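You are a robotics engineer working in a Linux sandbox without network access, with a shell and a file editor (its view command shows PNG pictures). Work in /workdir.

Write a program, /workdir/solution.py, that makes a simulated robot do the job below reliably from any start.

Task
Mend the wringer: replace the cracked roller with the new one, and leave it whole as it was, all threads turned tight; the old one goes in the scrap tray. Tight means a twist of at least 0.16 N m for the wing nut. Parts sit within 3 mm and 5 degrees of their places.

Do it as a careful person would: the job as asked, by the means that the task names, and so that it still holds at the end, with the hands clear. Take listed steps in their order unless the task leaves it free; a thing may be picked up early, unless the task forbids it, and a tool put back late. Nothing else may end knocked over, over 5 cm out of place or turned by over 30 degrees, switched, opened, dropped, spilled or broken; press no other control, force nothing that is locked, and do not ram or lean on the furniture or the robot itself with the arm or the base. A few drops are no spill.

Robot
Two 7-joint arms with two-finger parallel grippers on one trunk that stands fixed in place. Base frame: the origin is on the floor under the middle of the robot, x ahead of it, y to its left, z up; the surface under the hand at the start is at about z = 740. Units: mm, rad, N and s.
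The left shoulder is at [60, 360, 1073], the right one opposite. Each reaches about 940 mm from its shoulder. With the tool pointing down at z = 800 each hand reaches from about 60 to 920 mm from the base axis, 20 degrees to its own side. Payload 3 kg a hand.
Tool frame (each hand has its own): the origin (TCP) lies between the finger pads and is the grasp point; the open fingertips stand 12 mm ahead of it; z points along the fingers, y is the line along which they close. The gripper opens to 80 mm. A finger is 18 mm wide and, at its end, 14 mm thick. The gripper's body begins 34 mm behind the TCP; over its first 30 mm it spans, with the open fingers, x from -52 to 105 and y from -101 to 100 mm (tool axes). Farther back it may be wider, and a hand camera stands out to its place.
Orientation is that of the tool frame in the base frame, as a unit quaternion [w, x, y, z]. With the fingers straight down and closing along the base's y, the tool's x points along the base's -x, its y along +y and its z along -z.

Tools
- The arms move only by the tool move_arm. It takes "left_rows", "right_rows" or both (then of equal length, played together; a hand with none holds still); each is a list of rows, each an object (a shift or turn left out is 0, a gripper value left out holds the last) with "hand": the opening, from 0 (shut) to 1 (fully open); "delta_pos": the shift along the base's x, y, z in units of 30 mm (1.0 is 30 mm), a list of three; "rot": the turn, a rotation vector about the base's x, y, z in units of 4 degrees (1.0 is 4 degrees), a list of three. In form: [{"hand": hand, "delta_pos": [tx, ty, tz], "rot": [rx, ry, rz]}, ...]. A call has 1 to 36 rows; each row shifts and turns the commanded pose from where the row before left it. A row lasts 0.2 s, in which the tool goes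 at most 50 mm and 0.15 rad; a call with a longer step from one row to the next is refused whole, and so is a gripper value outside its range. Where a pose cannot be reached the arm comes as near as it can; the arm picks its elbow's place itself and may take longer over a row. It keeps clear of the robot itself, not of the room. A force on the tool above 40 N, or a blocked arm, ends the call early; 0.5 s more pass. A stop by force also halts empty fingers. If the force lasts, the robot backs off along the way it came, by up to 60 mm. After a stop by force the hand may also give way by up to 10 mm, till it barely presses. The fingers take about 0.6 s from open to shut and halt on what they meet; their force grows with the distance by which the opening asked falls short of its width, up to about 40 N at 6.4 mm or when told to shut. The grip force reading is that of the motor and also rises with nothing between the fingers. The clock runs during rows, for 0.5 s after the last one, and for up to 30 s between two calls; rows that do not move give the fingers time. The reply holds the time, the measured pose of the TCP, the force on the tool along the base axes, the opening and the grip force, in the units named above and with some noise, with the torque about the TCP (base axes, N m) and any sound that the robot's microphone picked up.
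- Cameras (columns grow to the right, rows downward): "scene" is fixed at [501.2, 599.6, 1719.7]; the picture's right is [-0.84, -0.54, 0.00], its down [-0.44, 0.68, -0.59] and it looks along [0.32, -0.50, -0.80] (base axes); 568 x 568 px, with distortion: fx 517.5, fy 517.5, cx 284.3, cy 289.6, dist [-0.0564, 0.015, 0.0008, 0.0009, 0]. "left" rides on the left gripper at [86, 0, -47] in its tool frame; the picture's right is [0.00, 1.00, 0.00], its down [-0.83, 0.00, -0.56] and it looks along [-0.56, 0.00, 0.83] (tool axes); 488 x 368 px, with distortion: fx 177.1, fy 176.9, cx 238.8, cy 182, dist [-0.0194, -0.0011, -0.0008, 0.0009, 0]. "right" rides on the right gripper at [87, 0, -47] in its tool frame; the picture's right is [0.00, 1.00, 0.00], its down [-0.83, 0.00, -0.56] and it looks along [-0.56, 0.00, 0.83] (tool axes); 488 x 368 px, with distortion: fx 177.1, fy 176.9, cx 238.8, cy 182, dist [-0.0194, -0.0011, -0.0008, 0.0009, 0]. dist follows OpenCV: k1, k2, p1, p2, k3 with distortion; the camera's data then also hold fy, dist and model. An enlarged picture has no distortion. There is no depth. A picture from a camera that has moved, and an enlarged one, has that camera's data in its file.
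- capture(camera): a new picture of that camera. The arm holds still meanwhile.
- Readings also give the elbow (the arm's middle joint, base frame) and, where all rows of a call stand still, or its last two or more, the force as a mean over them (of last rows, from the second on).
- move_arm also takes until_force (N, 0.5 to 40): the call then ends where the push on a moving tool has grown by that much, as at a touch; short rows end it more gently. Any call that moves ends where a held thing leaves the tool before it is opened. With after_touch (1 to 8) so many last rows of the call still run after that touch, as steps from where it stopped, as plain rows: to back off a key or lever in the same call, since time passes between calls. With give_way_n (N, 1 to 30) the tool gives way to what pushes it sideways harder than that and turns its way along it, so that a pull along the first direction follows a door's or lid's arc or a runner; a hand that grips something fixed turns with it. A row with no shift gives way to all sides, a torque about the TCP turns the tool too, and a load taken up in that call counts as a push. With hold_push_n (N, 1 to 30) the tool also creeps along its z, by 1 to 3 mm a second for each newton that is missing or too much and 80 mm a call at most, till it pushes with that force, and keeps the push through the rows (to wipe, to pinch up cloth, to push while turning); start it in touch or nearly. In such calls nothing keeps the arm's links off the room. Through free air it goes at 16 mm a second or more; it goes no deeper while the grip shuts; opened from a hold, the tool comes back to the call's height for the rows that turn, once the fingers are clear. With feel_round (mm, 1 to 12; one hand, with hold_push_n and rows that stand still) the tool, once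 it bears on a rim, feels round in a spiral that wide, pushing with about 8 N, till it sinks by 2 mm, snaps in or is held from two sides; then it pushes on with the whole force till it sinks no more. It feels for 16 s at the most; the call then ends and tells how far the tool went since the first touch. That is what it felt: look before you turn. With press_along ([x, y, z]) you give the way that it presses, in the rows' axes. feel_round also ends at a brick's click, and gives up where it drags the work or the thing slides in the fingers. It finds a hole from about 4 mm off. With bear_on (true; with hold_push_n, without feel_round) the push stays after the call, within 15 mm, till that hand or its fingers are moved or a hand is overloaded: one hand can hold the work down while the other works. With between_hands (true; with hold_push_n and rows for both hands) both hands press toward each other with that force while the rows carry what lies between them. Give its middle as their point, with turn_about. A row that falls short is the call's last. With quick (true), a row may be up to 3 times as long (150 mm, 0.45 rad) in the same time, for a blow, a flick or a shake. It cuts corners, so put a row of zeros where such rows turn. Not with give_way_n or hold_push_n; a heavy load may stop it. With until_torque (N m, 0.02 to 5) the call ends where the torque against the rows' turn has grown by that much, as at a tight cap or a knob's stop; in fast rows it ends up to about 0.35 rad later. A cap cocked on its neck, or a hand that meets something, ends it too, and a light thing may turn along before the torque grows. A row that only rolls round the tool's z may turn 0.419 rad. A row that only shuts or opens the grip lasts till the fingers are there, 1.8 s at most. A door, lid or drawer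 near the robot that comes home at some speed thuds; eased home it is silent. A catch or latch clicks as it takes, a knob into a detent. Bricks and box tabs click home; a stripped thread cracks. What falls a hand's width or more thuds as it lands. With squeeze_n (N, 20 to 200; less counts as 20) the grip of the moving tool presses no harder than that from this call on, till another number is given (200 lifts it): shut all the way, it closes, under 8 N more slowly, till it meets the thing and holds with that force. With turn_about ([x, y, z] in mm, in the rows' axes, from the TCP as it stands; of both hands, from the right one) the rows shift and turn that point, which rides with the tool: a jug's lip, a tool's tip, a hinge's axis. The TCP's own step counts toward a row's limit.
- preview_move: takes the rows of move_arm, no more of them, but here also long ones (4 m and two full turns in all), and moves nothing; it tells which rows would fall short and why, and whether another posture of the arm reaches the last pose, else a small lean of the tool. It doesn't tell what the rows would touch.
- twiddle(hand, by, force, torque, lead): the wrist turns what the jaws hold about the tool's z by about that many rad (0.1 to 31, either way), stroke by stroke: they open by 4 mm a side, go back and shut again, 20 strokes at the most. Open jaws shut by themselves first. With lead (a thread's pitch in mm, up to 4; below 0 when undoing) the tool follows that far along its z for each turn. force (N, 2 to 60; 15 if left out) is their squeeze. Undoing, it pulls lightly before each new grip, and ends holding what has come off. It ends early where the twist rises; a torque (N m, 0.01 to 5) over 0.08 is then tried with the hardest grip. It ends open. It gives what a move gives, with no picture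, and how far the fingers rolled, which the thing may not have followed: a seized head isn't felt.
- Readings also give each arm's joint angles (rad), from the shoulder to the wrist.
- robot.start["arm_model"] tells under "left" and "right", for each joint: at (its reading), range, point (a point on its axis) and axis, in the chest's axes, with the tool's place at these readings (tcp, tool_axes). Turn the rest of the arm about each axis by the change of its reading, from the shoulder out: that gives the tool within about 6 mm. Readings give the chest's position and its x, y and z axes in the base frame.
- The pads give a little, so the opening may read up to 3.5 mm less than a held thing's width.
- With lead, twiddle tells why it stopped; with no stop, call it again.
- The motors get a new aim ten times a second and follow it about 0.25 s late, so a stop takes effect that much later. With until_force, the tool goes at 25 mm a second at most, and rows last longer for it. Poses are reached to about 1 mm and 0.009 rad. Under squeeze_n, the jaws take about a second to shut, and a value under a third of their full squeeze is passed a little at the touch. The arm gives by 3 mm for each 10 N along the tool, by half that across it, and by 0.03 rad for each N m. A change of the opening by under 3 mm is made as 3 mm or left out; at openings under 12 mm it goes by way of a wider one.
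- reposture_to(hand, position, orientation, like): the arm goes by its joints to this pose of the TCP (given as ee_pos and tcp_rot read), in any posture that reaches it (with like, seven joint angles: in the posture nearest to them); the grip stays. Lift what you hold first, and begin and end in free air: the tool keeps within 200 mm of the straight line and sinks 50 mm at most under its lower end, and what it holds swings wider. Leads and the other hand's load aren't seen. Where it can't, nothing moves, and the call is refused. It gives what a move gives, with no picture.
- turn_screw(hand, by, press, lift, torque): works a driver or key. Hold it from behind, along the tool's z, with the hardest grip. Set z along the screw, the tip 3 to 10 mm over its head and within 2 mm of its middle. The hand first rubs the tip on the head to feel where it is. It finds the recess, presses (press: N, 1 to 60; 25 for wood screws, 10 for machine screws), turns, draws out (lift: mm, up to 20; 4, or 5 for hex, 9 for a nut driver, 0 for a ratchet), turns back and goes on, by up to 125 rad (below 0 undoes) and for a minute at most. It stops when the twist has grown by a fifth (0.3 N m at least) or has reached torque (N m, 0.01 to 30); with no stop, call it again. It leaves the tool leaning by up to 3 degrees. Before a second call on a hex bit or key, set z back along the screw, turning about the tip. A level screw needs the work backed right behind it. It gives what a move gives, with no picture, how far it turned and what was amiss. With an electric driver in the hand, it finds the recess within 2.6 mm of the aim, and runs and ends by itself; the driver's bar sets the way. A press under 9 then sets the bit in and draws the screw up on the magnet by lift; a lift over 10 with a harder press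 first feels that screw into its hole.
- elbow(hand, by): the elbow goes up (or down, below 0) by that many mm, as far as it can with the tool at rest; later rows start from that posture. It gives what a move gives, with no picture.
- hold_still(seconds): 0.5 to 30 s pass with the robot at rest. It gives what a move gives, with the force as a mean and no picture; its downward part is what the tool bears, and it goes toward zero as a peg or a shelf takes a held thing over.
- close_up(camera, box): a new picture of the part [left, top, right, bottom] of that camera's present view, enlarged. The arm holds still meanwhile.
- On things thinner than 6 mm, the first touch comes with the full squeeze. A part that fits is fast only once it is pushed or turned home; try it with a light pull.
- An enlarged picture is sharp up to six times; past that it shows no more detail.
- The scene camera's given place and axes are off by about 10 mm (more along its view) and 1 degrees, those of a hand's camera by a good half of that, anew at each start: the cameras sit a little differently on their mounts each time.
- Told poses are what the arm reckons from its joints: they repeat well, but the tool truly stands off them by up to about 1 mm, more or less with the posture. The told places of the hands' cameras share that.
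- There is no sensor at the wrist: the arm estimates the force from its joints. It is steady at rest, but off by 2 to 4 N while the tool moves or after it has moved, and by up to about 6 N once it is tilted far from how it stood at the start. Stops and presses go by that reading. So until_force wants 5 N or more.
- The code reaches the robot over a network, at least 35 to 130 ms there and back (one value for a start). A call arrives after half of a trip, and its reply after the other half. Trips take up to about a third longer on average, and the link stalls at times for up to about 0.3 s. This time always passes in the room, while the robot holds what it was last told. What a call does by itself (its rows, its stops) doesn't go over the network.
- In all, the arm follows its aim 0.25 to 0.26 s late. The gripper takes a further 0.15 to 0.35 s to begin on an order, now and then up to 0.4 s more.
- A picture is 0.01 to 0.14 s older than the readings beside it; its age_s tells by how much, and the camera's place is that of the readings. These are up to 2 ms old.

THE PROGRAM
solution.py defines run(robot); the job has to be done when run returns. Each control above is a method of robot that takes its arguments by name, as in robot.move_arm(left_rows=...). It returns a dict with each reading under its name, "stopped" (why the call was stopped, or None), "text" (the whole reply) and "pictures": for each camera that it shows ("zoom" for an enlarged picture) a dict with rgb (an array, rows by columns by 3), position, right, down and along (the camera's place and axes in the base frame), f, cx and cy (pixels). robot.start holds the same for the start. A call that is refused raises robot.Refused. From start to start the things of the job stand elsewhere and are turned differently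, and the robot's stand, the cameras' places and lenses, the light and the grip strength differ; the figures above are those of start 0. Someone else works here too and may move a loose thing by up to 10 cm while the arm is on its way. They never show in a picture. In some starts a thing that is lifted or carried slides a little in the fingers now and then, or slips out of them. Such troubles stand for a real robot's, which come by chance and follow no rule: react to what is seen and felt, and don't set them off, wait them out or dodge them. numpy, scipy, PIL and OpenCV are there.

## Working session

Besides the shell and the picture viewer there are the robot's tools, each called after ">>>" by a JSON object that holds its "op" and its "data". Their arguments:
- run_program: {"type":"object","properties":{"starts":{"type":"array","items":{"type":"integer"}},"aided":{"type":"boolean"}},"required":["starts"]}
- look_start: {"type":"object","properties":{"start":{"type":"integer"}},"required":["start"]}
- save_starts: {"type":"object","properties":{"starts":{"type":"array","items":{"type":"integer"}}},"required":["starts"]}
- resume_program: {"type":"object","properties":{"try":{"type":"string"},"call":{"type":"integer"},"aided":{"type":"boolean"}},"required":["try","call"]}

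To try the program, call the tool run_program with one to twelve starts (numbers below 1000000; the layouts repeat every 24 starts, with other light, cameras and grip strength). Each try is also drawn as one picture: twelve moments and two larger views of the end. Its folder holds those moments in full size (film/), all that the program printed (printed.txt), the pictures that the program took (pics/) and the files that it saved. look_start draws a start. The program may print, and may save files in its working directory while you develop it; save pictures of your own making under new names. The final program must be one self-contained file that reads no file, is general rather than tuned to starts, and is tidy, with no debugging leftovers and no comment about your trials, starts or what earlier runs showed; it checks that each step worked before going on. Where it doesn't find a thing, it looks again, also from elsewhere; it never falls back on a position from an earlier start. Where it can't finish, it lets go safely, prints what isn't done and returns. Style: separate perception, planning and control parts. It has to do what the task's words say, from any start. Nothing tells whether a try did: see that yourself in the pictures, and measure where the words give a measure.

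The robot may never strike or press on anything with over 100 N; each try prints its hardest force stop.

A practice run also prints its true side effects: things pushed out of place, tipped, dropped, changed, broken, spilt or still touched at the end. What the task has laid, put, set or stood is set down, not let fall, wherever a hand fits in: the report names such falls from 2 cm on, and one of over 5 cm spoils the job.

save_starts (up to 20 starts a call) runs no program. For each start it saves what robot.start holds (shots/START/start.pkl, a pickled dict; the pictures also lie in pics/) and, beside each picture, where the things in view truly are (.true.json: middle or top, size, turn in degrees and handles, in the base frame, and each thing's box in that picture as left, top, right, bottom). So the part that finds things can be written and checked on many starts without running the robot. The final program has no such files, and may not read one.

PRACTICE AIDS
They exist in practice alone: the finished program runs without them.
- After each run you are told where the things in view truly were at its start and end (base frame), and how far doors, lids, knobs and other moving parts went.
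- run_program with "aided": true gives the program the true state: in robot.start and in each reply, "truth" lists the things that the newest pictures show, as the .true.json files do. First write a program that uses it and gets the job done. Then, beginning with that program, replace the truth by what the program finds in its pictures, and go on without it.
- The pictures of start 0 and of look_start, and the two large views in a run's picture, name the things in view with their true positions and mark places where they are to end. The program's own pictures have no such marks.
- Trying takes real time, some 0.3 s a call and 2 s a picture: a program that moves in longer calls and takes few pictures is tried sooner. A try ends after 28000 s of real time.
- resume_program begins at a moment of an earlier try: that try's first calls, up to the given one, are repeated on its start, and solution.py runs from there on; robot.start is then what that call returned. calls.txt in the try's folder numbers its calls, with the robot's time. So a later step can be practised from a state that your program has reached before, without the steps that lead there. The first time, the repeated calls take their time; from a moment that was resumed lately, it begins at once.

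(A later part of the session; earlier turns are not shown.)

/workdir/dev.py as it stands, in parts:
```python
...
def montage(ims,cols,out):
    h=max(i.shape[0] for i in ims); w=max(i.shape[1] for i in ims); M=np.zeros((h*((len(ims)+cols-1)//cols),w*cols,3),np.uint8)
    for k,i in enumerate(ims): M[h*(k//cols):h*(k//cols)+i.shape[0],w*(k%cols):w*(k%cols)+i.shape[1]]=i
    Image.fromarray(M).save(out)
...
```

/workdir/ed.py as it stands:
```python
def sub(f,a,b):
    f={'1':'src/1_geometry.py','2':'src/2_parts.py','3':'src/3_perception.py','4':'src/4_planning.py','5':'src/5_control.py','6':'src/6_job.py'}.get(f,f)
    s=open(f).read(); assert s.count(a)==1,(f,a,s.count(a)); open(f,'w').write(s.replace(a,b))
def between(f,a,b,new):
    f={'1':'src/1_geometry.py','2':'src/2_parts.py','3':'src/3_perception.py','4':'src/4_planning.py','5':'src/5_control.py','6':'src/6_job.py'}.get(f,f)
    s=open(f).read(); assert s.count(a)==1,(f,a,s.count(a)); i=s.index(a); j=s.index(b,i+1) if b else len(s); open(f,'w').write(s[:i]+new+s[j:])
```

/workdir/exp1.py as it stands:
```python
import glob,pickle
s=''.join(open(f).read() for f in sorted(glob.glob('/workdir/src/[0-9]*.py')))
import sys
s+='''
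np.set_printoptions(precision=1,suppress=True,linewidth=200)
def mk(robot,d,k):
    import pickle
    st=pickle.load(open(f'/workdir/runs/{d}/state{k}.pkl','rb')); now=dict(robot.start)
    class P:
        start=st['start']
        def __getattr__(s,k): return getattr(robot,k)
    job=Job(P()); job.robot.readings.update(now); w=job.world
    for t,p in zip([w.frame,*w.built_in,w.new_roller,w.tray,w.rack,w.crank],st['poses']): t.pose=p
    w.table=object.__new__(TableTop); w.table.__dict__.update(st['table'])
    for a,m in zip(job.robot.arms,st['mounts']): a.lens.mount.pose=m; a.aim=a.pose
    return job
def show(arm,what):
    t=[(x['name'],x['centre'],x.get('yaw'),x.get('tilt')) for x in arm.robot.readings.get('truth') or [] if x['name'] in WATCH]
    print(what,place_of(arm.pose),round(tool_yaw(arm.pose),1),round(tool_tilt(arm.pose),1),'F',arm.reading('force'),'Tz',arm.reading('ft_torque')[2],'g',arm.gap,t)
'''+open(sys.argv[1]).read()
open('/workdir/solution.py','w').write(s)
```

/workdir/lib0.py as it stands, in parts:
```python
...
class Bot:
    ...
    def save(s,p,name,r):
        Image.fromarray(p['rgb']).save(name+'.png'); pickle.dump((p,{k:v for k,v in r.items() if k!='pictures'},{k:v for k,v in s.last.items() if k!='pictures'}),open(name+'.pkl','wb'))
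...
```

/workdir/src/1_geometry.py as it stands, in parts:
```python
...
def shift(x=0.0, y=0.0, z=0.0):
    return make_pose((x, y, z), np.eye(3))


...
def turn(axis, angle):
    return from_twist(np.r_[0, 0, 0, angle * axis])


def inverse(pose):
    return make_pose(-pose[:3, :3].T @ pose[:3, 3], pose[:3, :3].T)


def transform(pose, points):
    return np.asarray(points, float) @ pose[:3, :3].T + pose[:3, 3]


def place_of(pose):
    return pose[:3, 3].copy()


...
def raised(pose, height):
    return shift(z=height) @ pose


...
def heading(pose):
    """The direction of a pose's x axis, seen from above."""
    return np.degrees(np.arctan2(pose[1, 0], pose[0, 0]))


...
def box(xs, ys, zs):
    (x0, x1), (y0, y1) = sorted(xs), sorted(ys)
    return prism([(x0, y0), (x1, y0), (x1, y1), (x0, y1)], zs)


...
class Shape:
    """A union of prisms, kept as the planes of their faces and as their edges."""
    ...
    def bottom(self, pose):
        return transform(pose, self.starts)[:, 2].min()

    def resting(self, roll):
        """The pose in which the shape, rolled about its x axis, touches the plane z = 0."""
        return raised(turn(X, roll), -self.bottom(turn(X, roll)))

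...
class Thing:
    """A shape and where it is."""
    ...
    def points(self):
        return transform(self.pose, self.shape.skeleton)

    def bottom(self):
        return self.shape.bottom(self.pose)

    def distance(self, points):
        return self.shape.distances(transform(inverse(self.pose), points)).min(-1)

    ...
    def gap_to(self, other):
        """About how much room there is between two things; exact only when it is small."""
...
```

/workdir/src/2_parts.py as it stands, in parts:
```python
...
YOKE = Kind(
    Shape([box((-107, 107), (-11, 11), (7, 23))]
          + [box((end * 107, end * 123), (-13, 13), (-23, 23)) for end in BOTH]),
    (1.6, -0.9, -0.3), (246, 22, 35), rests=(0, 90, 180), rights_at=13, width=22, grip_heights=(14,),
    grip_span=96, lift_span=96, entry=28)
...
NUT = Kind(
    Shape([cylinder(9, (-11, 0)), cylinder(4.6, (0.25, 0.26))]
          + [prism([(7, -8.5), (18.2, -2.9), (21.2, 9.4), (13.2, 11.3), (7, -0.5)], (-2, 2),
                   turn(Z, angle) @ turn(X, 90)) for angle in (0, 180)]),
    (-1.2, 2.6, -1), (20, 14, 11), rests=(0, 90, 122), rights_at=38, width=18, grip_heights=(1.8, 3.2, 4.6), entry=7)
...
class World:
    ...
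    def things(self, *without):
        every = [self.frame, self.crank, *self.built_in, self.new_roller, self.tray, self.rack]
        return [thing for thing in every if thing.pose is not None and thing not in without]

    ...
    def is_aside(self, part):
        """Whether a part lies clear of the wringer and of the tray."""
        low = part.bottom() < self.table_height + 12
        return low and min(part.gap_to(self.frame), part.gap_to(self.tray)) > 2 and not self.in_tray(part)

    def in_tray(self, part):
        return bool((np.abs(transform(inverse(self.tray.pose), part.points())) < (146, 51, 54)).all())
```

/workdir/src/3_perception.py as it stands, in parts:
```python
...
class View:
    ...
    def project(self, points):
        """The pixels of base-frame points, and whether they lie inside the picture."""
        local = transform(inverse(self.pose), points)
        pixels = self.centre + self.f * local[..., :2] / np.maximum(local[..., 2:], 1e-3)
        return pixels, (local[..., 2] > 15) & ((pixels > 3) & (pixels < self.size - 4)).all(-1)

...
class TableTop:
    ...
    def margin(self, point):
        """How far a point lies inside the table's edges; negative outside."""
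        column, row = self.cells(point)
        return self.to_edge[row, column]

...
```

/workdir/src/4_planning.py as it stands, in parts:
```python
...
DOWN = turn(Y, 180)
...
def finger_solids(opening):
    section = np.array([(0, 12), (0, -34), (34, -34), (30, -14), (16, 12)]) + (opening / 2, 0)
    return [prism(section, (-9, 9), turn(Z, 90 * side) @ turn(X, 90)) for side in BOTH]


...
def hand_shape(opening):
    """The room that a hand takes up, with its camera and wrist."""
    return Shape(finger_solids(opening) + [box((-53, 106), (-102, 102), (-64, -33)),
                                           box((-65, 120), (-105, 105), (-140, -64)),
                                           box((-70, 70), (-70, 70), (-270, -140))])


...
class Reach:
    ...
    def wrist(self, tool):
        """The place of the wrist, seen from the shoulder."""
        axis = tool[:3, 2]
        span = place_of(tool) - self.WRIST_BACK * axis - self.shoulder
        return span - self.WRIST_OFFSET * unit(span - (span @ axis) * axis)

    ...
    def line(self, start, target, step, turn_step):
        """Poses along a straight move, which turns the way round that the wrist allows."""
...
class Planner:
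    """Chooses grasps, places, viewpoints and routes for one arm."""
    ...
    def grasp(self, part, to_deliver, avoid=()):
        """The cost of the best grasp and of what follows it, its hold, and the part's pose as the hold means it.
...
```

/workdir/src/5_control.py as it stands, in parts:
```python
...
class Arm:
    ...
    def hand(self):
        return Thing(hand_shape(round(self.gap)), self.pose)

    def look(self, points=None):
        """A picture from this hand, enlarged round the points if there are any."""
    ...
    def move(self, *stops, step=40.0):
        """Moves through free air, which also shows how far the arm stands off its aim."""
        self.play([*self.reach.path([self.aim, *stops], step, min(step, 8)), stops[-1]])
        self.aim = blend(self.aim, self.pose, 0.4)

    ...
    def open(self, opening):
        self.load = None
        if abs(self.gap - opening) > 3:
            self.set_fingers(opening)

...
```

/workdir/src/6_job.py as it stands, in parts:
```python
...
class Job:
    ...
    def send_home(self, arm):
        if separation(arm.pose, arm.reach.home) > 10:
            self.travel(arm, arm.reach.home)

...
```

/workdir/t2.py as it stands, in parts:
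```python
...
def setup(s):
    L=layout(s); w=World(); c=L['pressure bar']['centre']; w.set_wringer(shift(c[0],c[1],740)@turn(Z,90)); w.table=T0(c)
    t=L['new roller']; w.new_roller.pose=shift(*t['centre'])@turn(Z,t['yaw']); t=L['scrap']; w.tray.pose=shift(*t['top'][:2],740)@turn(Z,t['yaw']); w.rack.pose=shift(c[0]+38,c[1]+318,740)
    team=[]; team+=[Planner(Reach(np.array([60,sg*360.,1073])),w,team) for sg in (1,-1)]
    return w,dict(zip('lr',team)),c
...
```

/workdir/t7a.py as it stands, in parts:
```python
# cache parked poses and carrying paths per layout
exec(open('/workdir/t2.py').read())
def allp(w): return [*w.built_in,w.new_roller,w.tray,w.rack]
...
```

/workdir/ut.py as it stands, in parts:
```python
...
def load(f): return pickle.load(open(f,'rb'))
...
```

```bash
cd /workdir; cat > t7.py <<'EOF'
# Monte Carlo: can a dropped / shoved part be taken again?  t7.py seed n [kinds]
exec(open('/workdir/t2.py').read())
def allp(w): return [*w.built_in,w.new_roller,w.tray,w.rack]
EV={**pickle.load(open('/workdir/v/eventsA.pkl','rb')),**pickle.load(open('/workdir/v/eventsB.pkl','rb'))}
def sample(seed):
    rng=np.random.default_rng(seed)
    while True:
        s=int(rng.integers(24)); ev=EV[s][rng.integers(len(EV[s]))]; mode='drop' if rng.random()<.65 else 'shove'
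        w,P,c=setup(s)
        for t,p in zip(allp(w),ev['before']): t.pose=p
        part=allp(w)[ev['i']]; k=part.kind
        if mode=='shove' and not w.is_aside(part) and part is not w.new_roller: continue
        p0=part.pose if mode=='shove' else ev['path'][rng.integers(len(ev['path']))]
        h=part.shape.bottom(p0)-740
        for tr in range(60):
            if mode=='shove':
                a=rng.uniform(0,6.283); d=rng.uniform(30,100); xy=p0[:2,3]+d*np.array([np.cos(a),np.sin(a)]); hd=heading(p0); roll=0
            else:
                sg=5+(0.25 if k is NUT else 0.12)*h+2*tr; xy=p0[:2,3]+rng.normal(size=2)*sg
                if k.round: xy=xy+turn(Z,heading(p0))[:2,1]*rng.normal()*25
                hd=rng.uniform(0,360) if k is NUT else heading(p0)+rng.normal()*(6+tr/2)
                roll=rng.choice([0,90,122],p=[.4,.3,.3]) if k is NUT else rng.choice([0,90,-90],p=[.4,.3,.3]) if k is YOKE else 0
            part.pose=shift(*xy,740)@turn(Z,hd)@part.shape.resting(roll)
            if part.gap_to(w.rack)<0: part.pose=raised(part.pose,8 if w.rack.distance(np.r_[xy,744])<0 else 4)
            if w.table.margin(place_of(part.pose))>(5 if mode=='drop' else 40) and all(part.gap_to(t)>(1 if mode=='drop' else 10) for t in w.things(part,w.rack)): break
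        else: continue
        if part is w.old_roller and w.in_tray(part): continue
        if not ev['deliver'] and w.is_aside(part):
            pass
        return s,mode,w,P,c,part,ev['deliver'],roll
_park=Planner.parking
def attempt(w,P,part):
    t0=time.time(); Planner.parking=lambda s,*a:(0,None)
    pl={h:P[h].grasp(part,False) for h in P}; Planner.parking=_park
    h=min(pl,key=lambda h:pl[h][0]); return h,*pl[h]
if sys.argv[0].endswith('t7.py'):
  T=time.time(); seeds=[int(x) for x in sys.argv[2:]] if sys.argv[1]=='L' else range(int(sys.argv[1]),int(sys.argv[2]))
  for seed in seeds:
    s,mode,w,P,c,part,deliver,roll=sample(seed); t0=time.time()
    if not deliver and w.is_aside(part):   # taken again later, when the wringer is rebuilt so far
        ev=[e for e in EV[s] if e['deliver'] and allp(w)[e['i']] is part][0]; keep=part.pose
        for t,p in zip(allp(w),ev['before']): t.pose=p
        part.pose=keep
        if any(part.gap_to(t)<0 for t in w.things(part,w.rack)): continue
    h,cost,hold,pose=attempt(w,P,part); u,v=part.pose[:2,3]-c[:2]
    near=sorted((round(part.gap_to(t)),getattr(t,'name','frame')[-9:]) for t in w.things(part))[:2]
    print('FAIL' if hold is None else 'slide' if not hold.lifts else 'ok',seed,mode,part.name[-10:].replace(' ','_'),f"L{s} x{part.pose[0,3]:.0f} u{u:.0f} v{v:.0f} h{heading(part.pose):.0f} r{roll} cost{cost:.0f}",near,'%.0fs'%(time.time()-t0),flush=True)
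    if time.time()-T>540: break
EOF
(timeout 575 python3 t7.py 0 1000 > /tmp/a.txt 2>&1 & timeout 575 python3 t7.py 1000 2000 > /tmp/b.txt 2>&1; wait); cat /tmp/a.txt /tmp/b.txt | awk '{print $1,$3,$4}' | sort | uniq -c; grep -h FAIL /tmp/a.txt /tmp/b.txt | sort -k4,4
```

```text
     21 FAIL drop aring_yoke
     51 FAIL drop essure_bar
     33 FAIL drop ked_roller
     27 FAIL drop new_roller
     32 FAIL drop t_wing_nut
     14 FAIL shove essure_bar
    118 ok drop aring_yoke
     97 ok drop essure_bar
     35 ok drop ked_roller
     53 ok drop new_roller
    265 ok drop t_wing_nut
     33 ok shove aring_yoke
     29 ok shove essure_bar
     40 ok shove new_roller
     90 ok shove t_wing_nut
      2 slide drop new_roller
      1 slide shove new_roller
FAIL 1015 drop aring_yoke L13 x826 u106 v86 h109 r0 costinf [(18, 'frame'), (32, 'rack')] 1s
FAIL 1024 drop aring_yoke L13 x622 u-98 v-4 h82 r0 costinf [(6, 'ssure bar'), (19, 'frame')] 3s
FAIL 1038 drop aring_yoke L10 x689 u-81 v58 h98 r0 costinf [(6, 'frame'), (8, ' wing nut')] 2s
FAIL 1057 drop aring_yoke L20 x817 u97 v6 h93 r0 costinf [(30, 'frame'), (49, 'crap tray')] 1s
FAIL 107 drop aring_yoke L2 x682 u-88 v8 h94 r0 costinf [(19, 'frame'), (27, 'ssure bar')] 2s
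FAIL 1131 drop aring_yoke L8 x639 u-81 v57 h86 r0 costinf [(15, 'frame'), (32, 'ssure bar')] 3s
FAIL 1198 drop aring_yoke L13 x810 u90 v113 h117 r90 costinf [(11, 'rack'), (22, 'frame')] 1s
FAIL 1219 drop aring_yoke L22 x614 u-106 v-99 h88 r0 costinf [(10, 'crap tray'), (15, 'ssure bar')] 3s
FAIL 1290 drop aring_yoke L13 x807 u87 v-70 h71 r90 costinf [(4, 'frame'), (12, 'frame')] 1s
FAIL 1303 drop aring_yoke L13 x810 u90 v74 h84 r0 costinf [(18, 'frame'), (42, 'ew roller')] 1s
FAIL 148 drop aring_yoke L2 x689 u-81 v-57 h90 r0 costinf [(22, 'frame'), (39, 'ed roller')] 3s
FAIL 157 drop aring_yoke L10 x698 u-72 v15 h87 r0 costinf [(6, ' wing nut'), (7, 'frame')] 2s
FAIL 269 drop aring_yoke L22 x651 u-69 v-69 h97 r0 costinf [(14, 'frame'), (25, 'frame')] 3s
FAIL 27 drop aring_yoke L0 x919 u149 v34 h93 r90 costinf [(74, 'frame'), (75, 'rack')] 0s
FAIL 278 drop aring_yoke L12 x850 u80 v11 h85 r0 costinf [(10, 'frame'), (42, 'ew roller')] 0s
FAIL 284 drop aring_yoke L5 x616 u-104 v-12 h93 r0 costinf [(12, 'ssure bar'), (37, 'frame')] 3s
FAIL 377 drop aring_yoke L19 x687 u-83 v-12 h85 r0 costinf [(14, 'frame'), (29, 'ssure bar')] 2s
FAIL 401 drop aring_yoke L10 x902 u132 v34 h75 r90 costinf [(27, 'frame'), (59, 'ew roller')] 0s
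FAIL 428 drop aring_yoke L6 x667 u-103 v4 h96 r0 costinf [(8, 'ssure bar'), (29, 'frame')] 3s
FAIL 455 drop aring_yoke L17 x807 u87 v-42 h90 r90 costinf [(18, 'frame'), (49, 'frame')] 1s
FAIL 68 drop aring_yoke L7 x815 u95 v-16 h99 r0 costinf [(17, 'frame'), (40, 'crap tray')] 1s
FAIL 1011 drop essure_bar L6 x674 u-96 v31 h93 r0 costinf [(26, 'frame'), (55, 'frame')] 1s
FAIL 1016 drop essure_bar L15 x812 u92 v-31 h81 r0 costinf [(8, 'frame'), (32, 'frame')] 0s
FAIL 1019 drop essure_bar L8 x628 u-92 v-15 h93 r0 costinf [(22, 'frame'), (41, 'ed roller')] 1s
FAIL 1049 drop essure_bar L22 x608 u-112 v19 h92 r0 costinf [(13, ' wing nut'), (43, 'frame')] 1s
FAIL 1093 drop essure_bar L20 x840 u120 v-43 h104 r0 costinf [(19, 'frame'), (66, 'ew roller')] 0s
FAIL 1120 drop essure_bar L15 x632 u-88 v11 h94 r0 costinf [(15, 'frame'), (31, ' wing nut')] 1s
FAIL 1130 drop essure_bar L13 x594 u-126 v-42 h89 r0 costinf [(39, 'crap tray'), (40, 'ed roller')] 1s
FAIL 1135 drop essure_bar L20 x943 u223 v-354 h68 r0 costinf [(37, 'frame'), (79, 'crap tray')] 0s
FAIL 1152 drop essure_bar L19 x686 u-84 v16 h85 r0 costinf [(9, 'frame'), (45, 'crap tray')] 1s
FAIL 1190 drop essure_bar L8 x811 u91 v49 h89 r0 costinf [(26, 'frame'), (44, 'rack')] 0s
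FAIL 1212 drop essure_bar L8 x630 u-90 v-1 h87 r0 costinf [(18, 'frame'), (54, 'ed roller')] 1s
FAIL 1253 shove essure_bar L6 x644 u-126 v-24 h90 r0 costinf [(19, ' wing nut'), (56, 'crap tray')] 1s
FAIL 1266 drop essure_bar L18 x608 u-112 v4 h82 r0 costinf [(28, 'frame'), (62, 'ew roller')] 1s
FAIL 1279 shove essure_bar L2 x645 u-125 v-55 h90 r0 costinf [(30, 'ed roller'), (63, 'frame')] 1s
FAIL 1285 drop essure_bar L1 x621 u-99 v-53 h104 r0 costinf [(8, 'frame'), (28, 'frame')] 1s
FAIL 1291 drop essure_bar L6 x656 u-114 v-11 h98 r0 costinf [(30, 'frame'), (31, ' wing nut')] 1s
FAIL 1292 drop essure_bar L15 x640 u-80 v6 h91 r0 costinf [(16, 'frame'), (33, ' wing nut')] 1s
FAIL 1295 drop essure_bar L2 x655 u-115 v-4 h96 r0 costinf [(36, 'frame'), (44, 'crap tray')] 1s
FAIL 1296 drop essure_bar L15 x614 u-106 v-5 h93 r0 costinf [(33, ' wing nut'), (36, 'frame')] 1s
FAIL 1304 drop essure_bar L10 x873 u103 v-0 h79 r0 costinf [(11, 'frame'), (32, 'crap tray')] 0s
FAIL 1315 shove essure_bar L8 x603 u-117 v-52 h90 r0 costinf [(55, 'frame'), (71, 'crap tray')] 1s
FAIL 1320 shove essure_bar L6 x650 u-120 v17 h90 r0 costinf [(46, ' wing nut'), (58, 'frame')] 1s
FAIL 1359 drop essure_bar L15 x648 u-72 v-12 h88 r0 costinf [(5, 'frame'), (41, ' wing nut')] 1s
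FAIL 1371 drop essure_bar L21 x798 u78 v-103 h81 r0 costinf [(6, 'frame'), (19, 'crap tray')] 0s
FAIL 1381 drop essure_bar L6 x655 u-115 v-20 h80 r0 costinf [(24, 'frame'), (26, ' wing nut')] 1s
FAIL 1395 drop essure_bar L2 x692 u-78 v-39 h90 r0 costinf [(14, 'frame'), (47, 'frame')] 1s
FAIL 1400 drop essure_bar L15 x623 u-97 v-46 h106 r0 costinf [(1, 'frame'), (20, 'frame')] 1s
FAIL 1404 drop essure_bar L19 x661 u-109 v9 h88 r0 costinf [(40, 'frame'), (45, 'crap tray')] 1s
FAIL 1427 drop essure_bar L13 x614 u-106 v30 h89 r0 costinf [(41, 'frame'), (64, 'rack')] 1s
FAIL 161 drop essure_bar L9 x646 u-74 v-89 h95 r0 costinf [(5, 'frame'), (7, ' wing nut')] 1s
FAIL 170 shove essure_bar L19 x678 u-92 v-75 h90 r0 costinf [(21, 'crap tray'), (30, 'frame')] 1s
FAIL 181 drop essure_bar L16 x618 u-102 v-5 h95 r0 costinf [(26, 'frame'), (32, ' wing nut')] 1s
FAIL 187 drop essure_bar L13 x641 u-79 v-20 h91 r0 costinf [(14, 'frame'), (43, 'ed roller')] 1s
FAIL 203 drop essure_bar L7 x642 u-78 v-67 h88 r0 costinf [(11, ' wing nut'), (12, 'frame')] 1s
FAIL 210 shove essure_bar L6 x685 u-85 v7 h90 r0 costinf [(23, 'frame'), (35, ' wing nut')] 1s
FAIL 256 shove essure_bar L10 x679 u-91 v-74 h90 r0 costinf [(10, 'crap tray'), (29, 'frame')] 1s
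FAIL 258 drop essure_bar L23 x630 u-90 v-39 h98 r0 costinf [(10, 'frame'), (13, ' wing nut')] 1s
FAIL 281 drop essure_bar L23 x622 u-98 v-44 h87 r0 costinf [(10, ' wing nut'), (27, 'frame')] 1s
FAIL 30 drop essure_bar L2 x655 u-115 v28 h91 r0 costinf [(50, 'frame'), (71, 'rack')] 1s
FAIL 302 shove essure_bar L19 x685 u-85 v-1 h90 r0 costinf [(23, 'frame'), (54, 'frame')] 1s
FAIL 315 shove essure_bar L15 x647 u-73 v-4 h90 r0 costinf [(11, 'frame'), (33, ' wing nut')] 1s
FAIL 343 drop essure_bar L0 x649 u-121 v11 h92 r0 costinf [(52, ' wing nut'), (53, 'frame')] 1s
FAIL 355 drop essure_bar L17 x637 u-83 v-27 h91 r0 costinf [(18, 'frame'), (49, 'frame')] 1s
FAIL 372 drop essure_bar L14 x818 u98 v18 h98 r0 costinf [(14, 'frame'), (44, 'crap tray')] 0s
FAIL 386 drop essure_bar L8 x646 u-74 v-9 h93 r0 costinf [(3, 'frame'), (32, 'frame')] 1s
FAIL 392 drop essure_bar L22 x611 u-109 v-4 h99 r0 costinf [(22, 'frame'), (31, ' wing nut')] 1s
FAIL 394 drop essure_bar L6 x681 u-89 v31 h92 r0 costinf [(22, 'frame'), (52, 'frame')] 1s
FAIL 40 shove essure_bar L13 x600 u-120 v-12 h90 r0 costinf [(35, 'crap tray'), (58, 'frame')] 1s
FAIL 412 drop essure_bar L20 x790 u70 v27 h89 r0 costinf [(4, 'frame'), (32, 'crap tray')] 0s
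FAIL 415 shove essure_bar L8 x604 u-116 v-59 h90 r0 costinf [(54, 'frame'), (66, 'crap tray')] 1s
FAIL 42 drop essure_bar L2 x679 u-91 v-49 h82 r0 costinf [(9, 'frame'), (58, 'ew roller')] 1s
FAIL 430 shove essure_bar L2 x648 u-122 v-7 h90 r0 costinf [(44, 'crap tray'), (60, 'frame')] 1s
FAIL 435 drop essure_bar L15 x623 u-97 v25 h90 r0 costinf [(18, ' wing nut'), (35, 'frame')] 1s
FAIL 436 drop essure_bar L19 x660 u-110 v12 h100 r0 costinf [(21, 'frame'), (47, 'frame')] 1s
FAIL 453 drop essure_bar L17 x635 u-85 v-24 h98 r0 costinf [(4, 'frame'), (31, 'frame')] 1s
FAIL 47 shove essure_bar L2 x667 u-103 v-35 h90 r0 costinf [(40, 'ed roller'), (41, 'frame')] 1s
FAIL 474 drop essure_bar L6 x678 u-92 v-24 h89 r0 costinf [(19, ' wing nut'), (26, 'frame')] 1s
FAIL 475 drop essure_bar L15 x611 u-109 v-25 h93 r0 costinf [(39, ' wing nut'), (39, 'frame')] 1s
FAIL 482 drop essure_bar L0 x703 u-67 v-46 h89 r0 costinf [(2, 'frame'), (9, ' wing nut')] 1s
FAIL 56 drop essure_bar L8 x805 u85 v29 h85 r0 costinf [(9, 'frame'), (36, 'rack')] 0s
FAIL 70 drop essure_bar L20 x873 u153 v-312 h88 r0 costinf [(12, 'crap tray'), (34, 'ed roller')] 0s
FAIL 71 drop essure_bar L22 x600 u-120 v10 h93 r0 costinf [(18, ' wing nut'), (49, 'frame')] 1s
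FAIL 77 drop essure_bar L1 x598 u-122 v39 h89 r0 costinf [(58, 'crap tray'), (58, 'frame')] 1s
FAIL 80 drop essure_bar L21 x808 u88 v-85 h96 r0 costinf [(11, 'frame'), (33, 'crap tray')] 0s
FAIL 96 shove essure_bar L19 x697 u-73 v54 h90 r0 costinf [(11, 'frame'), (40, 'rack')] 1s
FAIL 1014 drop ked_roller L21 x813 u93 v-141 h87 r0 costinf [(10, 'crap tray'), (25, 'frame')] 3s
FAIL 1036 drop ked_roller L7 x846 u126 v-146 h54 r0 costinf [(27, 'frame'), (31, 'crap tray')] 2s
FAIL 1050 drop ked_roller L8 x649 u-71 v-72 h90 r0 costinf [(4, 'frame'), (35, 'frame')] 7s
FAIL 1150 drop ked_roller L21 x816 u96 v-118 h82 r0 costinf [(24, 'frame'), (31, 'crap tray')] 3s
FAIL 1154 drop ked_roller L3 x799 u79 v-51 h97 r0 costinf [(1, 'frame'), (22, 'crap tray')] 2s
FAIL 1168 drop ked_roller L8 x634 u-86 v-35 h82 r0 costinf [(5, 'frame'), (12, 'ssure bar')] 8s
FAIL 1194 drop ked_roller L22 x626 u-94 v-111 h87 r0 costinf [(2, 'crap tray'), (17, 'ssure bar')] 7s
FAIL 1226 drop ked_roller L0 x698 u-72 v22 h87 r0 costinf [(1, 'frame'), (37, 'ew roller')] 7s
FAIL 1265 drop ked_roller L8 x632 u-88 v-65 h92 r0 costinf [(17, 'frame'), (21, 'ssure bar')] 8s
FAIL 1274 drop ked_roller L5 x611 u-109 v11 h92 r0 costinf [(1, 'ssure bar'), (37, 'frame')] 6s
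FAIL 1333 drop ked_roller L8 x613 u-107 v-30 h91 r0 costinf [(5, 'ssure bar'), (13, 'ring yoke')] 6s
FAIL 1353 drop ked_roller L19 x665 u-105 v-124 h87 r0 costinf [(2, 'crap tray'), (9, 'ssure bar')] 6s
FAIL 1361 drop ked_roller L21 x861 u141 v-139 h85 r0 costinf [(5, 'crap tray'), (52, 'ring yoke')] 2s
FAIL 1396 drop ked_roller L21 x812 u92 v-94 h91 r0 costinf [(24, 'frame'), (49, 'crap tray')] 3s
FAIL 1422 drop ked_roller L16 x625 u-95 v-111 h92 r0 costinf [(3, ' wing nut'), (20, 'ring yoke')] 7s
FAIL 1435 drop ked_roller L2 x688 u-82 v-36 h98 r0 costinf [(2, 'frame'), (17, 'ring yoke')] 6s
FAIL 177 drop ked_roller L16 x611 u-109 v-40 h92 r0 costinf [(7, 'ring yoke'), (38, 'frame')] 7s
FAIL 211 drop ked_roller L3 x933 u213 v-361 h172 r0 costinf [(8, 'ssure bar'), (11, 'crap tray')] 2s
FAIL 221 drop ked_roller L8 x628 u-92 v-35 h87 r0 costinf [(16, 'ssure bar'), (18, 'ring yoke')] 7s
FAIL 235 drop ked_roller L16 x627 u-93 v-6 h87 r0 costinf [(18, 'ring yoke'), (20, 'frame')] 6s
FAIL 242 drop ked_roller L8 x649 u-71 v-137 h91 r0 costinf [(4, 'frame'), (19, 'crap tray')] 7s
FAIL 245 drop ked_roller L23 x634 u-86 v-31 h91 r0 costinf [(17, 'frame'), (30, 'ring yoke')] 7s
FAIL 26 drop ked_roller L20 x802 u82 v-112 h92 r0 costinf [(12, 'frame'), (31, 'crap tray')] 4s
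FAIL 272 drop ked_roller L2 x671 u-99 v-31 h84 r0 costinf [(6, 'ssure bar'), (14, 'ring yoke')] 8s
FAIL 33 drop ked_roller L21 x894 u174 v-135 h42 r0 costinf [(33, 'crap tray'), (40, 'frame')] 1s
FAIL 361 drop ked_roller L17 x651 u-69 v-34 h90 r0 costinf [(3, 'frame'), (33, 'frame')] 7s
FAIL 371 drop ked_roller L11 x636 u-84 v42 h96 r0 costinf [(7, 'frame'), (22, 'ring yoke')] 6s
FAIL 38 drop ked_roller L5 x629 u-91 v-117 h86 r0 costinf [(2, ' wing nut'), (16, 'frame')] 6s
FAIL 414 drop ked_roller L23 x632 u-88 v23 h84 r0 costinf [(11, 'frame'), (19, 'ring yoke')] 6s
FAIL 451 drop ked_roller L17 x626 u-94 v17 h99 r0 costinf [(4, 'ssure bar'), (11, 'frame')] 7s
FAIL 456 drop ked_roller L8 x627 u-93 v-74 h79 r0 costinf [(5, 'ssure bar'), (8, 'frame')] 7s
FAIL 470 drop ked_roller L20 x903 u183 v-183 h101 r0 costinf [(52, 'crap tray'), (71, 'ssure bar')] 1s
FAIL 73 drop ked_roller L19 x882 u112 v5 h105 r0 costinf [(16, 'frame'), (72, 'crap tray')] 1s
FAIL 1018 drop new_roller L21 x849 u129 v-1 h84 r0 costinf [(42, 'ring yoke'), (45, 'frame')] 2s
FAIL 1103 drop new_roller L13 x822 u102 v15 h79 r0 costinf [(16, 'frame'), (53, 'frame')] 2s
FAIL 1112 drop new_roller L5 x622 u-98 v30 h-93 r0 costinf [(9, 'ssure bar'), (25, 'frame')] 8s
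FAIL 1217 drop new_roller L10 x675 u-95 v-17 h87 r0 costinf [(16, 'ssure bar'), (17, ' wing nut')] 7s
FAIL 1239 drop new_roller L19 x675 u-95 v9 h82 r0 costinf [(7, 'ssure bar'), (14, 'frame')] 7s
FAIL 1251 drop new_roller L5 x633 u-87 v1 h-93 r0 costinf [(15, 'frame'), (22, 'ssure bar')] 8s
FAIL 1278 drop new_roller L16 x632 u-88 v-19 h95 r0 costinf [(12, 'frame'), (23, 'ring yoke')] 7s
FAIL 1317 drop new_roller L13 x615 u-105 v68 h96 r0 costinf [(1, 'ssure bar'), (27, 'frame')] 6s
FAIL 1328 drop new_roller L0 x686 u-84 v75 h-93 r0 costinf [(13, 'frame'), (30, 'ring yoke')] 6s
FAIL 1330 drop new_roller L2 x883 u113 v94 h-96 r0 costinf [(28, 'rack'), (30, 'frame')] 1s
FAIL 1350 drop new_roller L6 x668 u-102 v29 h-90 r0 costinf [(13, 'ssure bar'), (35, 'frame')] 6s
FAIL 1397 drop new_roller L20 x807 u87 v131 h-97 r0 costinf [(6, 'rack'), (8, 'frame')] 2s
FAIL 1399 drop new_roller L17 x618 u-102 v-35 h-92 r0 costinf [(7, 'ssure bar'), (30, 'frame')] 7s
FAIL 1416 drop new_roller L0 x663 u-107 v36 h-93 r0 costinf [(9, 'ring yoke'), (33, 'frame')] 6s
FAIL 1418 drop new_roller L12 x841 u71 v103 h-91 r0 costinf [(3, 'frame'), (20, 'rack')] 2s
FAIL 1423 drop new_roller L7 x649 u-71 v-10 h91 r0 costinf [(3, 'frame'), (35, 'frame')] 6s
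FAIL 16 drop new_roller L12 x857 u87 v99 h-90 r0 costinf [(20, 'frame'), (25, 'rack')] 2s
FAIL 175 drop new_roller L17 x622 u-98 v-10 h-89 r0 costinf [(14, 'ssure bar'), (30, 'frame')] 7s
FAIL 298 drop new_roller L11 x635 u-85 v-14 h97 r0 costinf [(7, 'frame'), (21, 'ring yoke')] 7s
FAIL 312 drop new_roller L0 x686 u-84 v-12 h-91 r0 costinf [(15, 'frame'), (33, 'ring yoke')] 6s
FAIL 358 drop new_roller L17 x622 u-98 v68 h-86 r0 costinf [(12, 'ssure bar'), (24, 'frame')] 7s
FAIL 39 drop new_roller L23 x605 u-115 v-20 h-87 r0 costinf [(1, 'ring yoke'), (41, 'frame')] 7s
FAIL 408 drop new_roller L8 x631 u-89 v-22 h82 r0 costinf [(5, 'ring yoke'), (9, 'frame')] 7s
FAIL 423 drop new_roller L12 x888 u118 v-45 h-71 r0 costinf [(18, 'frame'), (50, 'crap tray')] 1s
FAIL 429 drop new_roller L2 x676 u-94 v-19 h-78 r0 costinf [(2, 'ssure bar'), (4, 'ring yoke')] 7s
FAIL 485 drop new_roller L22 x635 u-85 v49 h-83 r0 costinf [(5, 'frame'), (12, ' wing nut')] 7s
FAIL 6 drop new_roller L10 x839 u69 v-31 h91 r0 costinf [(1, 'frame'), (34, 'frame')] 1s
FAIL 1004 drop t_wing_nut L17 x716 u-4 v183 h-179 r0 costinf [(14, 'frame'), (53, 'rack')] 1s
FAIL 1039 drop t_wing_nut L12 x893 u123 v126 h-137 r90 costinf [(40, 'frame'), (54, 'ew roller')] 0s
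FAIL 1070 drop t_wing_nut L23 x871 u151 v68 h-20 r122 costinf [(46, 'ew roller'), (53, 'ssure bar')] 0s
FAIL 1077 drop t_wing_nut L17 x781 u61 v-157 h-115 r0 costinf [(7, 'frame'), (29, 'frame')] 0s
FAIL 1124 drop t_wing_nut L21 x659 u-61 v-233 h-0 r122 costinf [(26, 'frame'), (37, 'crap tray')] 0s
FAIL 1140 drop t_wing_nut L20 x668 u-52 v-184 h89 r90 costinf [(3, 'frame'), (24, 'frame')] 0s
FAIL 1203 drop t_wing_nut L23 x776 u56 v167 h76 r0 costinf [(3, 'frame'), (48, 'rack')] 0s
FAIL 1207 drop t_wing_nut L14 x660 u-60 v-121 h-86 r90 costinf [(3, 'frame'), (31, 'frame')] 0s
FAIL 1235 drop t_wing_nut L9 x681 u-39 v-190 h-126 r90 costinf [(7, 'frame'), (8, 'frame')] 0s
FAIL 1262 drop t_wing_nut L19 x832 u62 v-43 h-120 r0 costinf [(4, 'frame'), (60, 'ew roller')] 0s
FAIL 1264 drop t_wing_nut L23 x831 u111 v-71 h-166 r90 costinf [(33, 'ring yoke'), (37, 'frame')] 0s
FAIL 1271 drop t_wing_nut L8 x855 u135 v-253 h48 r90 costinf [(16, 'crap tray'), (36, 'ed roller')] 0s
FAIL 1289 drop t_wing_nut L17 x702 u-18 v184 h-43 r0 costinf [(7, 'frame'), (31, 'rack')] 1s
FAIL 1339 drop t_wing_nut L18 x702 u-18 v184 h171 r0 costinf [(14, 'frame'), (50, 'rack')] 1s
FAIL 134 drop t_wing_nut L18 x685 u-35 v-212 h126 r122 costinf [(2, 'frame'), (20, 'frame')] 0s
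FAIL 1343 drop t_wing_nut L19 x730 u-40 v-191 h151 r122 costinf [(3, 'frame'), (13, 'frame')] 0s
FAIL 1369 drop t_wing_nut L13 x784 u64 v241 h129 r0 costinf [(-4, 'rack'), (57, 'frame')] 0s
FAIL 182 drop t_wing_nut L18 x677 u-43 v-176 h-9 r0 costinf [(7, 'frame'), (8, 'frame')] 1s
FAIL 205 drop t_wing_nut L12 x730 u-40 v-176 h-12 r122 costinf [(2, 'frame'), (7, 'frame')] 0s
FAIL 218 drop t_wing_nut L14 x565 u-155 v-290 h153 r122 costinf [(1, 'crap tray'), (4, 'ed roller')] 0s
FAIL 230 drop t_wing_nut L14 x761 u41 v170 h-27 r122 costinf [(2, 'frame'), (36, 'rack')] 0s
FAIL 276 drop t_wing_nut L15 x787 u67 v125 h115 r90 costinf [(7, 'frame'), (35, 'ssure bar')] 0s
FAIL 3 drop t_wing_nut L19 x730 u-40 v185 h156 r90 costinf [(12, 'frame'), (44, 'rack')] 0s
FAIL 311 drop t_wing_nut L8 x811 u91 v-145 h-74 r122 costinf [(24, 'frame'), (43, 'crap tray')] 0s
FAIL 32 drop t_wing_nut L21 x661 u-59 v-187 h-10 r122 costinf [(12, 'frame'), (25, 'frame')] 0s
FAIL 362 drop t_wing_nut L17 x821 u101 v-125 h44 r122 costinf [(31, 'frame'), (42, 'ew roller')] 0s
FAIL 4 drop t_wing_nut L17 x813 u93 v-115 h-76 r122 costinf [(26, 'frame'), (31, 'crap tray')] 0s
FAIL 439 drop t_wing_nut L10 x844 u74 v-151 h-52 r0 costinf [(13, 'frame'), (38, 'ed roller')] 0s
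FAIL 44 drop t_wing_nut L16 x672 u-48 v-174 h-51 r0 costinf [(5, 'frame'), (16, 'frame')] 1s
FAIL 440 drop t_wing_nut L3 x665 u-55 v-145 h115 r0 costinf [(1, 'frame'), (23, 'frame')] 1s
FAIL 463 drop t_wing_nut L17 x796 u76 v-212 h-172 r90 costinf [(8, 'crap tray'), (35, 'frame')] 0s
FAIL 74 drop t_wing_nut L4 x841 u71 v152 h160 r90 costinf [(8, 'frame'), (42, 'rack')] 0s
```

```bash
cd /workdir; cat > e_d.py <<'EOF'
WATCH=()
def run(robot):
    from PIL import Image
    job=mk(robot,'022_start24',1); L,R=job.robot.arms
    for a in (L,R): job.send_home(a)
    ims=[]
    L.move(shift(560,-60,1120)@turn(Z,-90)@turn(Y,-34)@DOWN@shift(0,0,-260))
    for tool in (shift(560,-240,1080)@DOWN, shift(560,-240,1080)@turn(Z,90)@DOWN, shift(540,-200,1130)@turn(X,80)@DOWN):
        try: R.move(tool)
        except Setback as e: print(e)
        v=L.look(Thing(hand_shape(54),R.pose).points()); v.hands=[]
        im=np.clip(np.exp(v.colours)-30,0,255).astype(np.uint8)
        for solid in hand_shape(round(R.gap)).prisms:
            px=v.project(transform(R.pose,solid))[0]
            for ring in px: cv2.polylines(im,[np.int32(ring)],True,(255,0,255),1)
            for a,b in zip(*px): cv2.line(im,tuple(map(int,a)),tuple(map(int,b)),(255,0,255),1)
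        ims.append(im[::-1,::-1])
    h=max(i.shape[0] for i in ims)
    Image.fromarray(np.concatenate([np.pad(i,((0,h-i.shape[0]),(0,0),(0,0))) for i in ims],1)).save('hand.png')
EOF
python3 exp1.py e_d.py
```

```text
(no output)
```

>>> {"op": "resume_program", "data": {"try": "022_start24", "call": 46}}

```text
start 24: the program ran to its end; ended at 77 s after 7 calls; force stops 0; side effects: none; picture: runs/032_start24/film.png
truly, at the start (base frame, mm): new roller middle [678.0, 302.0, 766.0], turned -142.0 degrees; bearing yoke middle [770.0, 0.0, 875.0], turned -90.0 degrees; pressure bar middle [770.0, 0.0, 906.0], turned -90.0 degrees; wing nut middle [770.0, 134.0, 926.0], turned -90.0 degrees; wing nut middle [770.0, -134.0, 926.0], turned -90.0 degrees; cracked roller middle [770.0, 0.0, 844.0], turned -90.0 degrees; scrap top [835.0, -327.0, 744.0], turned 9.0 degrees
truly, at the end (base frame, mm): new roller middle [678.0, 302.0, 766.0], turned -142.0 degrees; bearing yoke middle [770.0, 0.0, 875.0], turned -90.0 degrees; pressure bar middle [770.0, 0.0, 906.0], turned -90.0 degrees; wing nut middle [770.0, 134.0, 926.0], turned -90.0 degrees; wing nut middle [770.0, -134.0, 926.0], turned -90.0 degrees; cracked roller middle [770.0, 0.0, 844.0], turned -90.0 degrees; scrap top [835.0, -327.0, 744.0], turned 9.0 degrees; wringer crank middle [770.0, -18.0, 797.0], turned to 0.0 degrees (shut 0.0, open 360.0)
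truly, parts that move: wringer crank turns from 0 (shut) to 360 (open) degrees: 0 at the start, 0 to 0 on the way, 0 at the end
```

View /workdir/runs/032_start24/hand.png

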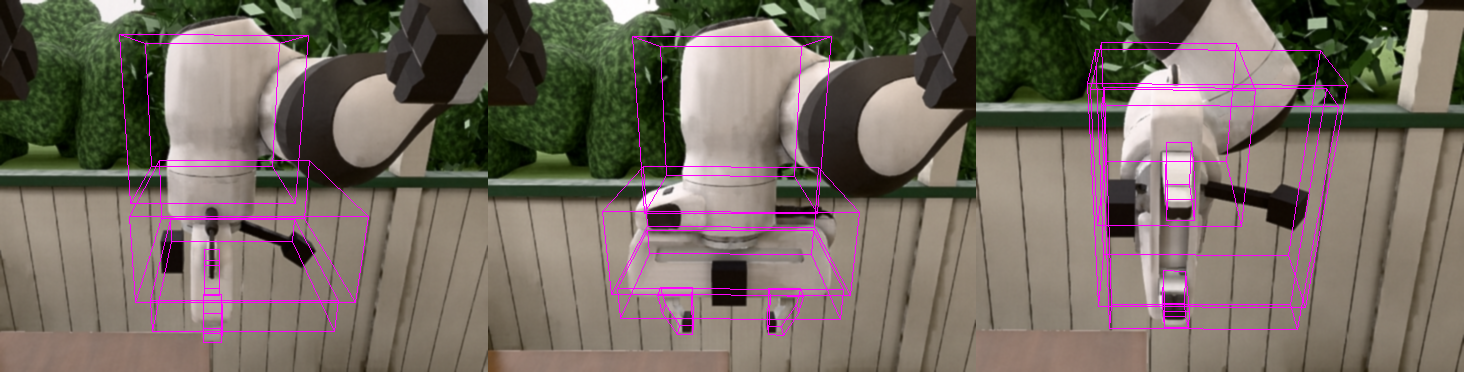

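```bash
cd /workdir; cat > e_d.py <<'EOF'
WATCH=()
def run(robot):
    import pickle
    job=mk(robot,'022_start24',1); L,R=job.robot.arms
    for a in (L,R): job.send_home(a)
    out=[]
    L.move(shift(560,-20,1190)@turn(Z,-90)@turn(Y,-34)@DOWN@shift(0,0,-200))
    for tool in [shift(560,-260,1130)@turn(Z,a)@DOWN for a in (0,45,90,135,180,-90)]+[shift(540,-170,1180)@turn(X,85)@DOWN]:
        try: R.move(tool)
        except Setback as e: print(e)
        v=L.look(transform(R.pose,[(x,y,z) for x in(-110,110) for y in (-110,110) for z in (12,-200)]))
        out.append((np.clip(np.exp(v.colours)-30,0,255).astype(np.uint8),v.f,v.centre,v.pose,R.pose,R.gap))
    pickle.dump(out,open('hand.pkl','wb'))
EOF
python3 exp1.py e_d.py; cat > t8.py <<'EOF'
exec(open('/workdir/dev.py').read())
ims=[]
for im,f,c,cam,tool,gap in pickle.load(open(sys.argv[1],'rb')):
    im=cv2.resize(im,None,fx=1.0,fy=1.0).copy()
    for solid in hand_shape(round(gap)).prisms[2:]:
        l=transform(inverse(cam)@tool,solid); px=c+f*l[...,:2]/l[...,2:]
        for ring in px: cv2.polylines(im,[np.int32(ring*16)],True,(255,0,255),1,cv2.LINE_AA,4)
        for a,b in list(zip(*px))[::max(1,len(px[0])//4)]: cv2.line(im,tuple(map(int,a*16)),tuple(map(int,b*16)),(255,0,255),1,cv2.LINE_AA,4)
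    ims.append(im[::-1,::-1])
montage(ims,4,'v/hand.png')
EOF
python3 - <<'EOF'
from ed import *
between('4','''    """The room that a hand takes up''','''@functools.cache
def hand_front''','''    """The room that a hand takes up: its fingers, its body, the camera's bracket across that, and the wrist."""
    return Shape(finger_solids(opening) + [box((-33, 33), (-103, 103), (-100, -33)),
                                           box((-54, 108), (-26, 26), (-100, -33)),
                                           box((-75, 75), (-105, 105), (-170, -100)),
                                           box((-70, 70), (-70, 70), (-270, -170))])


''')
EOF
```

```text
(no output)
```

>>> {"op": "resume_program", "data": {"try": "022_start24", "call": 46}}

```text
start 24: the program ran to its end; ended at 89 s after 15 calls; force stops 0; side effects: none; picture: runs/033_start24/film.png
truly, at the start (base frame, mm): new roller middle [678.0, 302.0, 766.0], turned -142.0 degrees; bearing yoke middle [770.0, 0.0, 875.0], turned -90.0 degrees; pressure bar middle [770.0, 0.0, 906.0], turned -90.0 degrees; wing nut middle [770.0, 134.0, 926.0], turned -90.0 degrees; wing nut middle [770.0, -134.0, 926.0], turned -90.0 degrees; cracked roller middle [770.0, 0.0, 844.0], turned -90.0 degrees; scrap top [835.0, -327.0, 744.0], turned 9.0 degrees
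truly, at the end (base frame, mm): new roller middle [678.0, 302.0, 766.0], turned -142.0 degrees; bearing yoke middle [770.0, 0.0, 875.0], turned -90.0 degrees; pressure bar middle [770.0, 0.0, 906.0], turned -90.0 degrees; wing nut middle [770.0, 134.0, 926.0], turned -90.0 degrees; wing nut middle [770.0, -134.0, 926.0], turned -90.0 degrees; cracked roller middle [770.0, 0.0, 844.0], turned -90.0 degrees; scrap top [835.0, -327.0, 744.0], turned 9.0 degrees
```

```bash
cd /workdir; python3 t8.py runs/033_start24/hand.pkl
```

```text
(no output)
```

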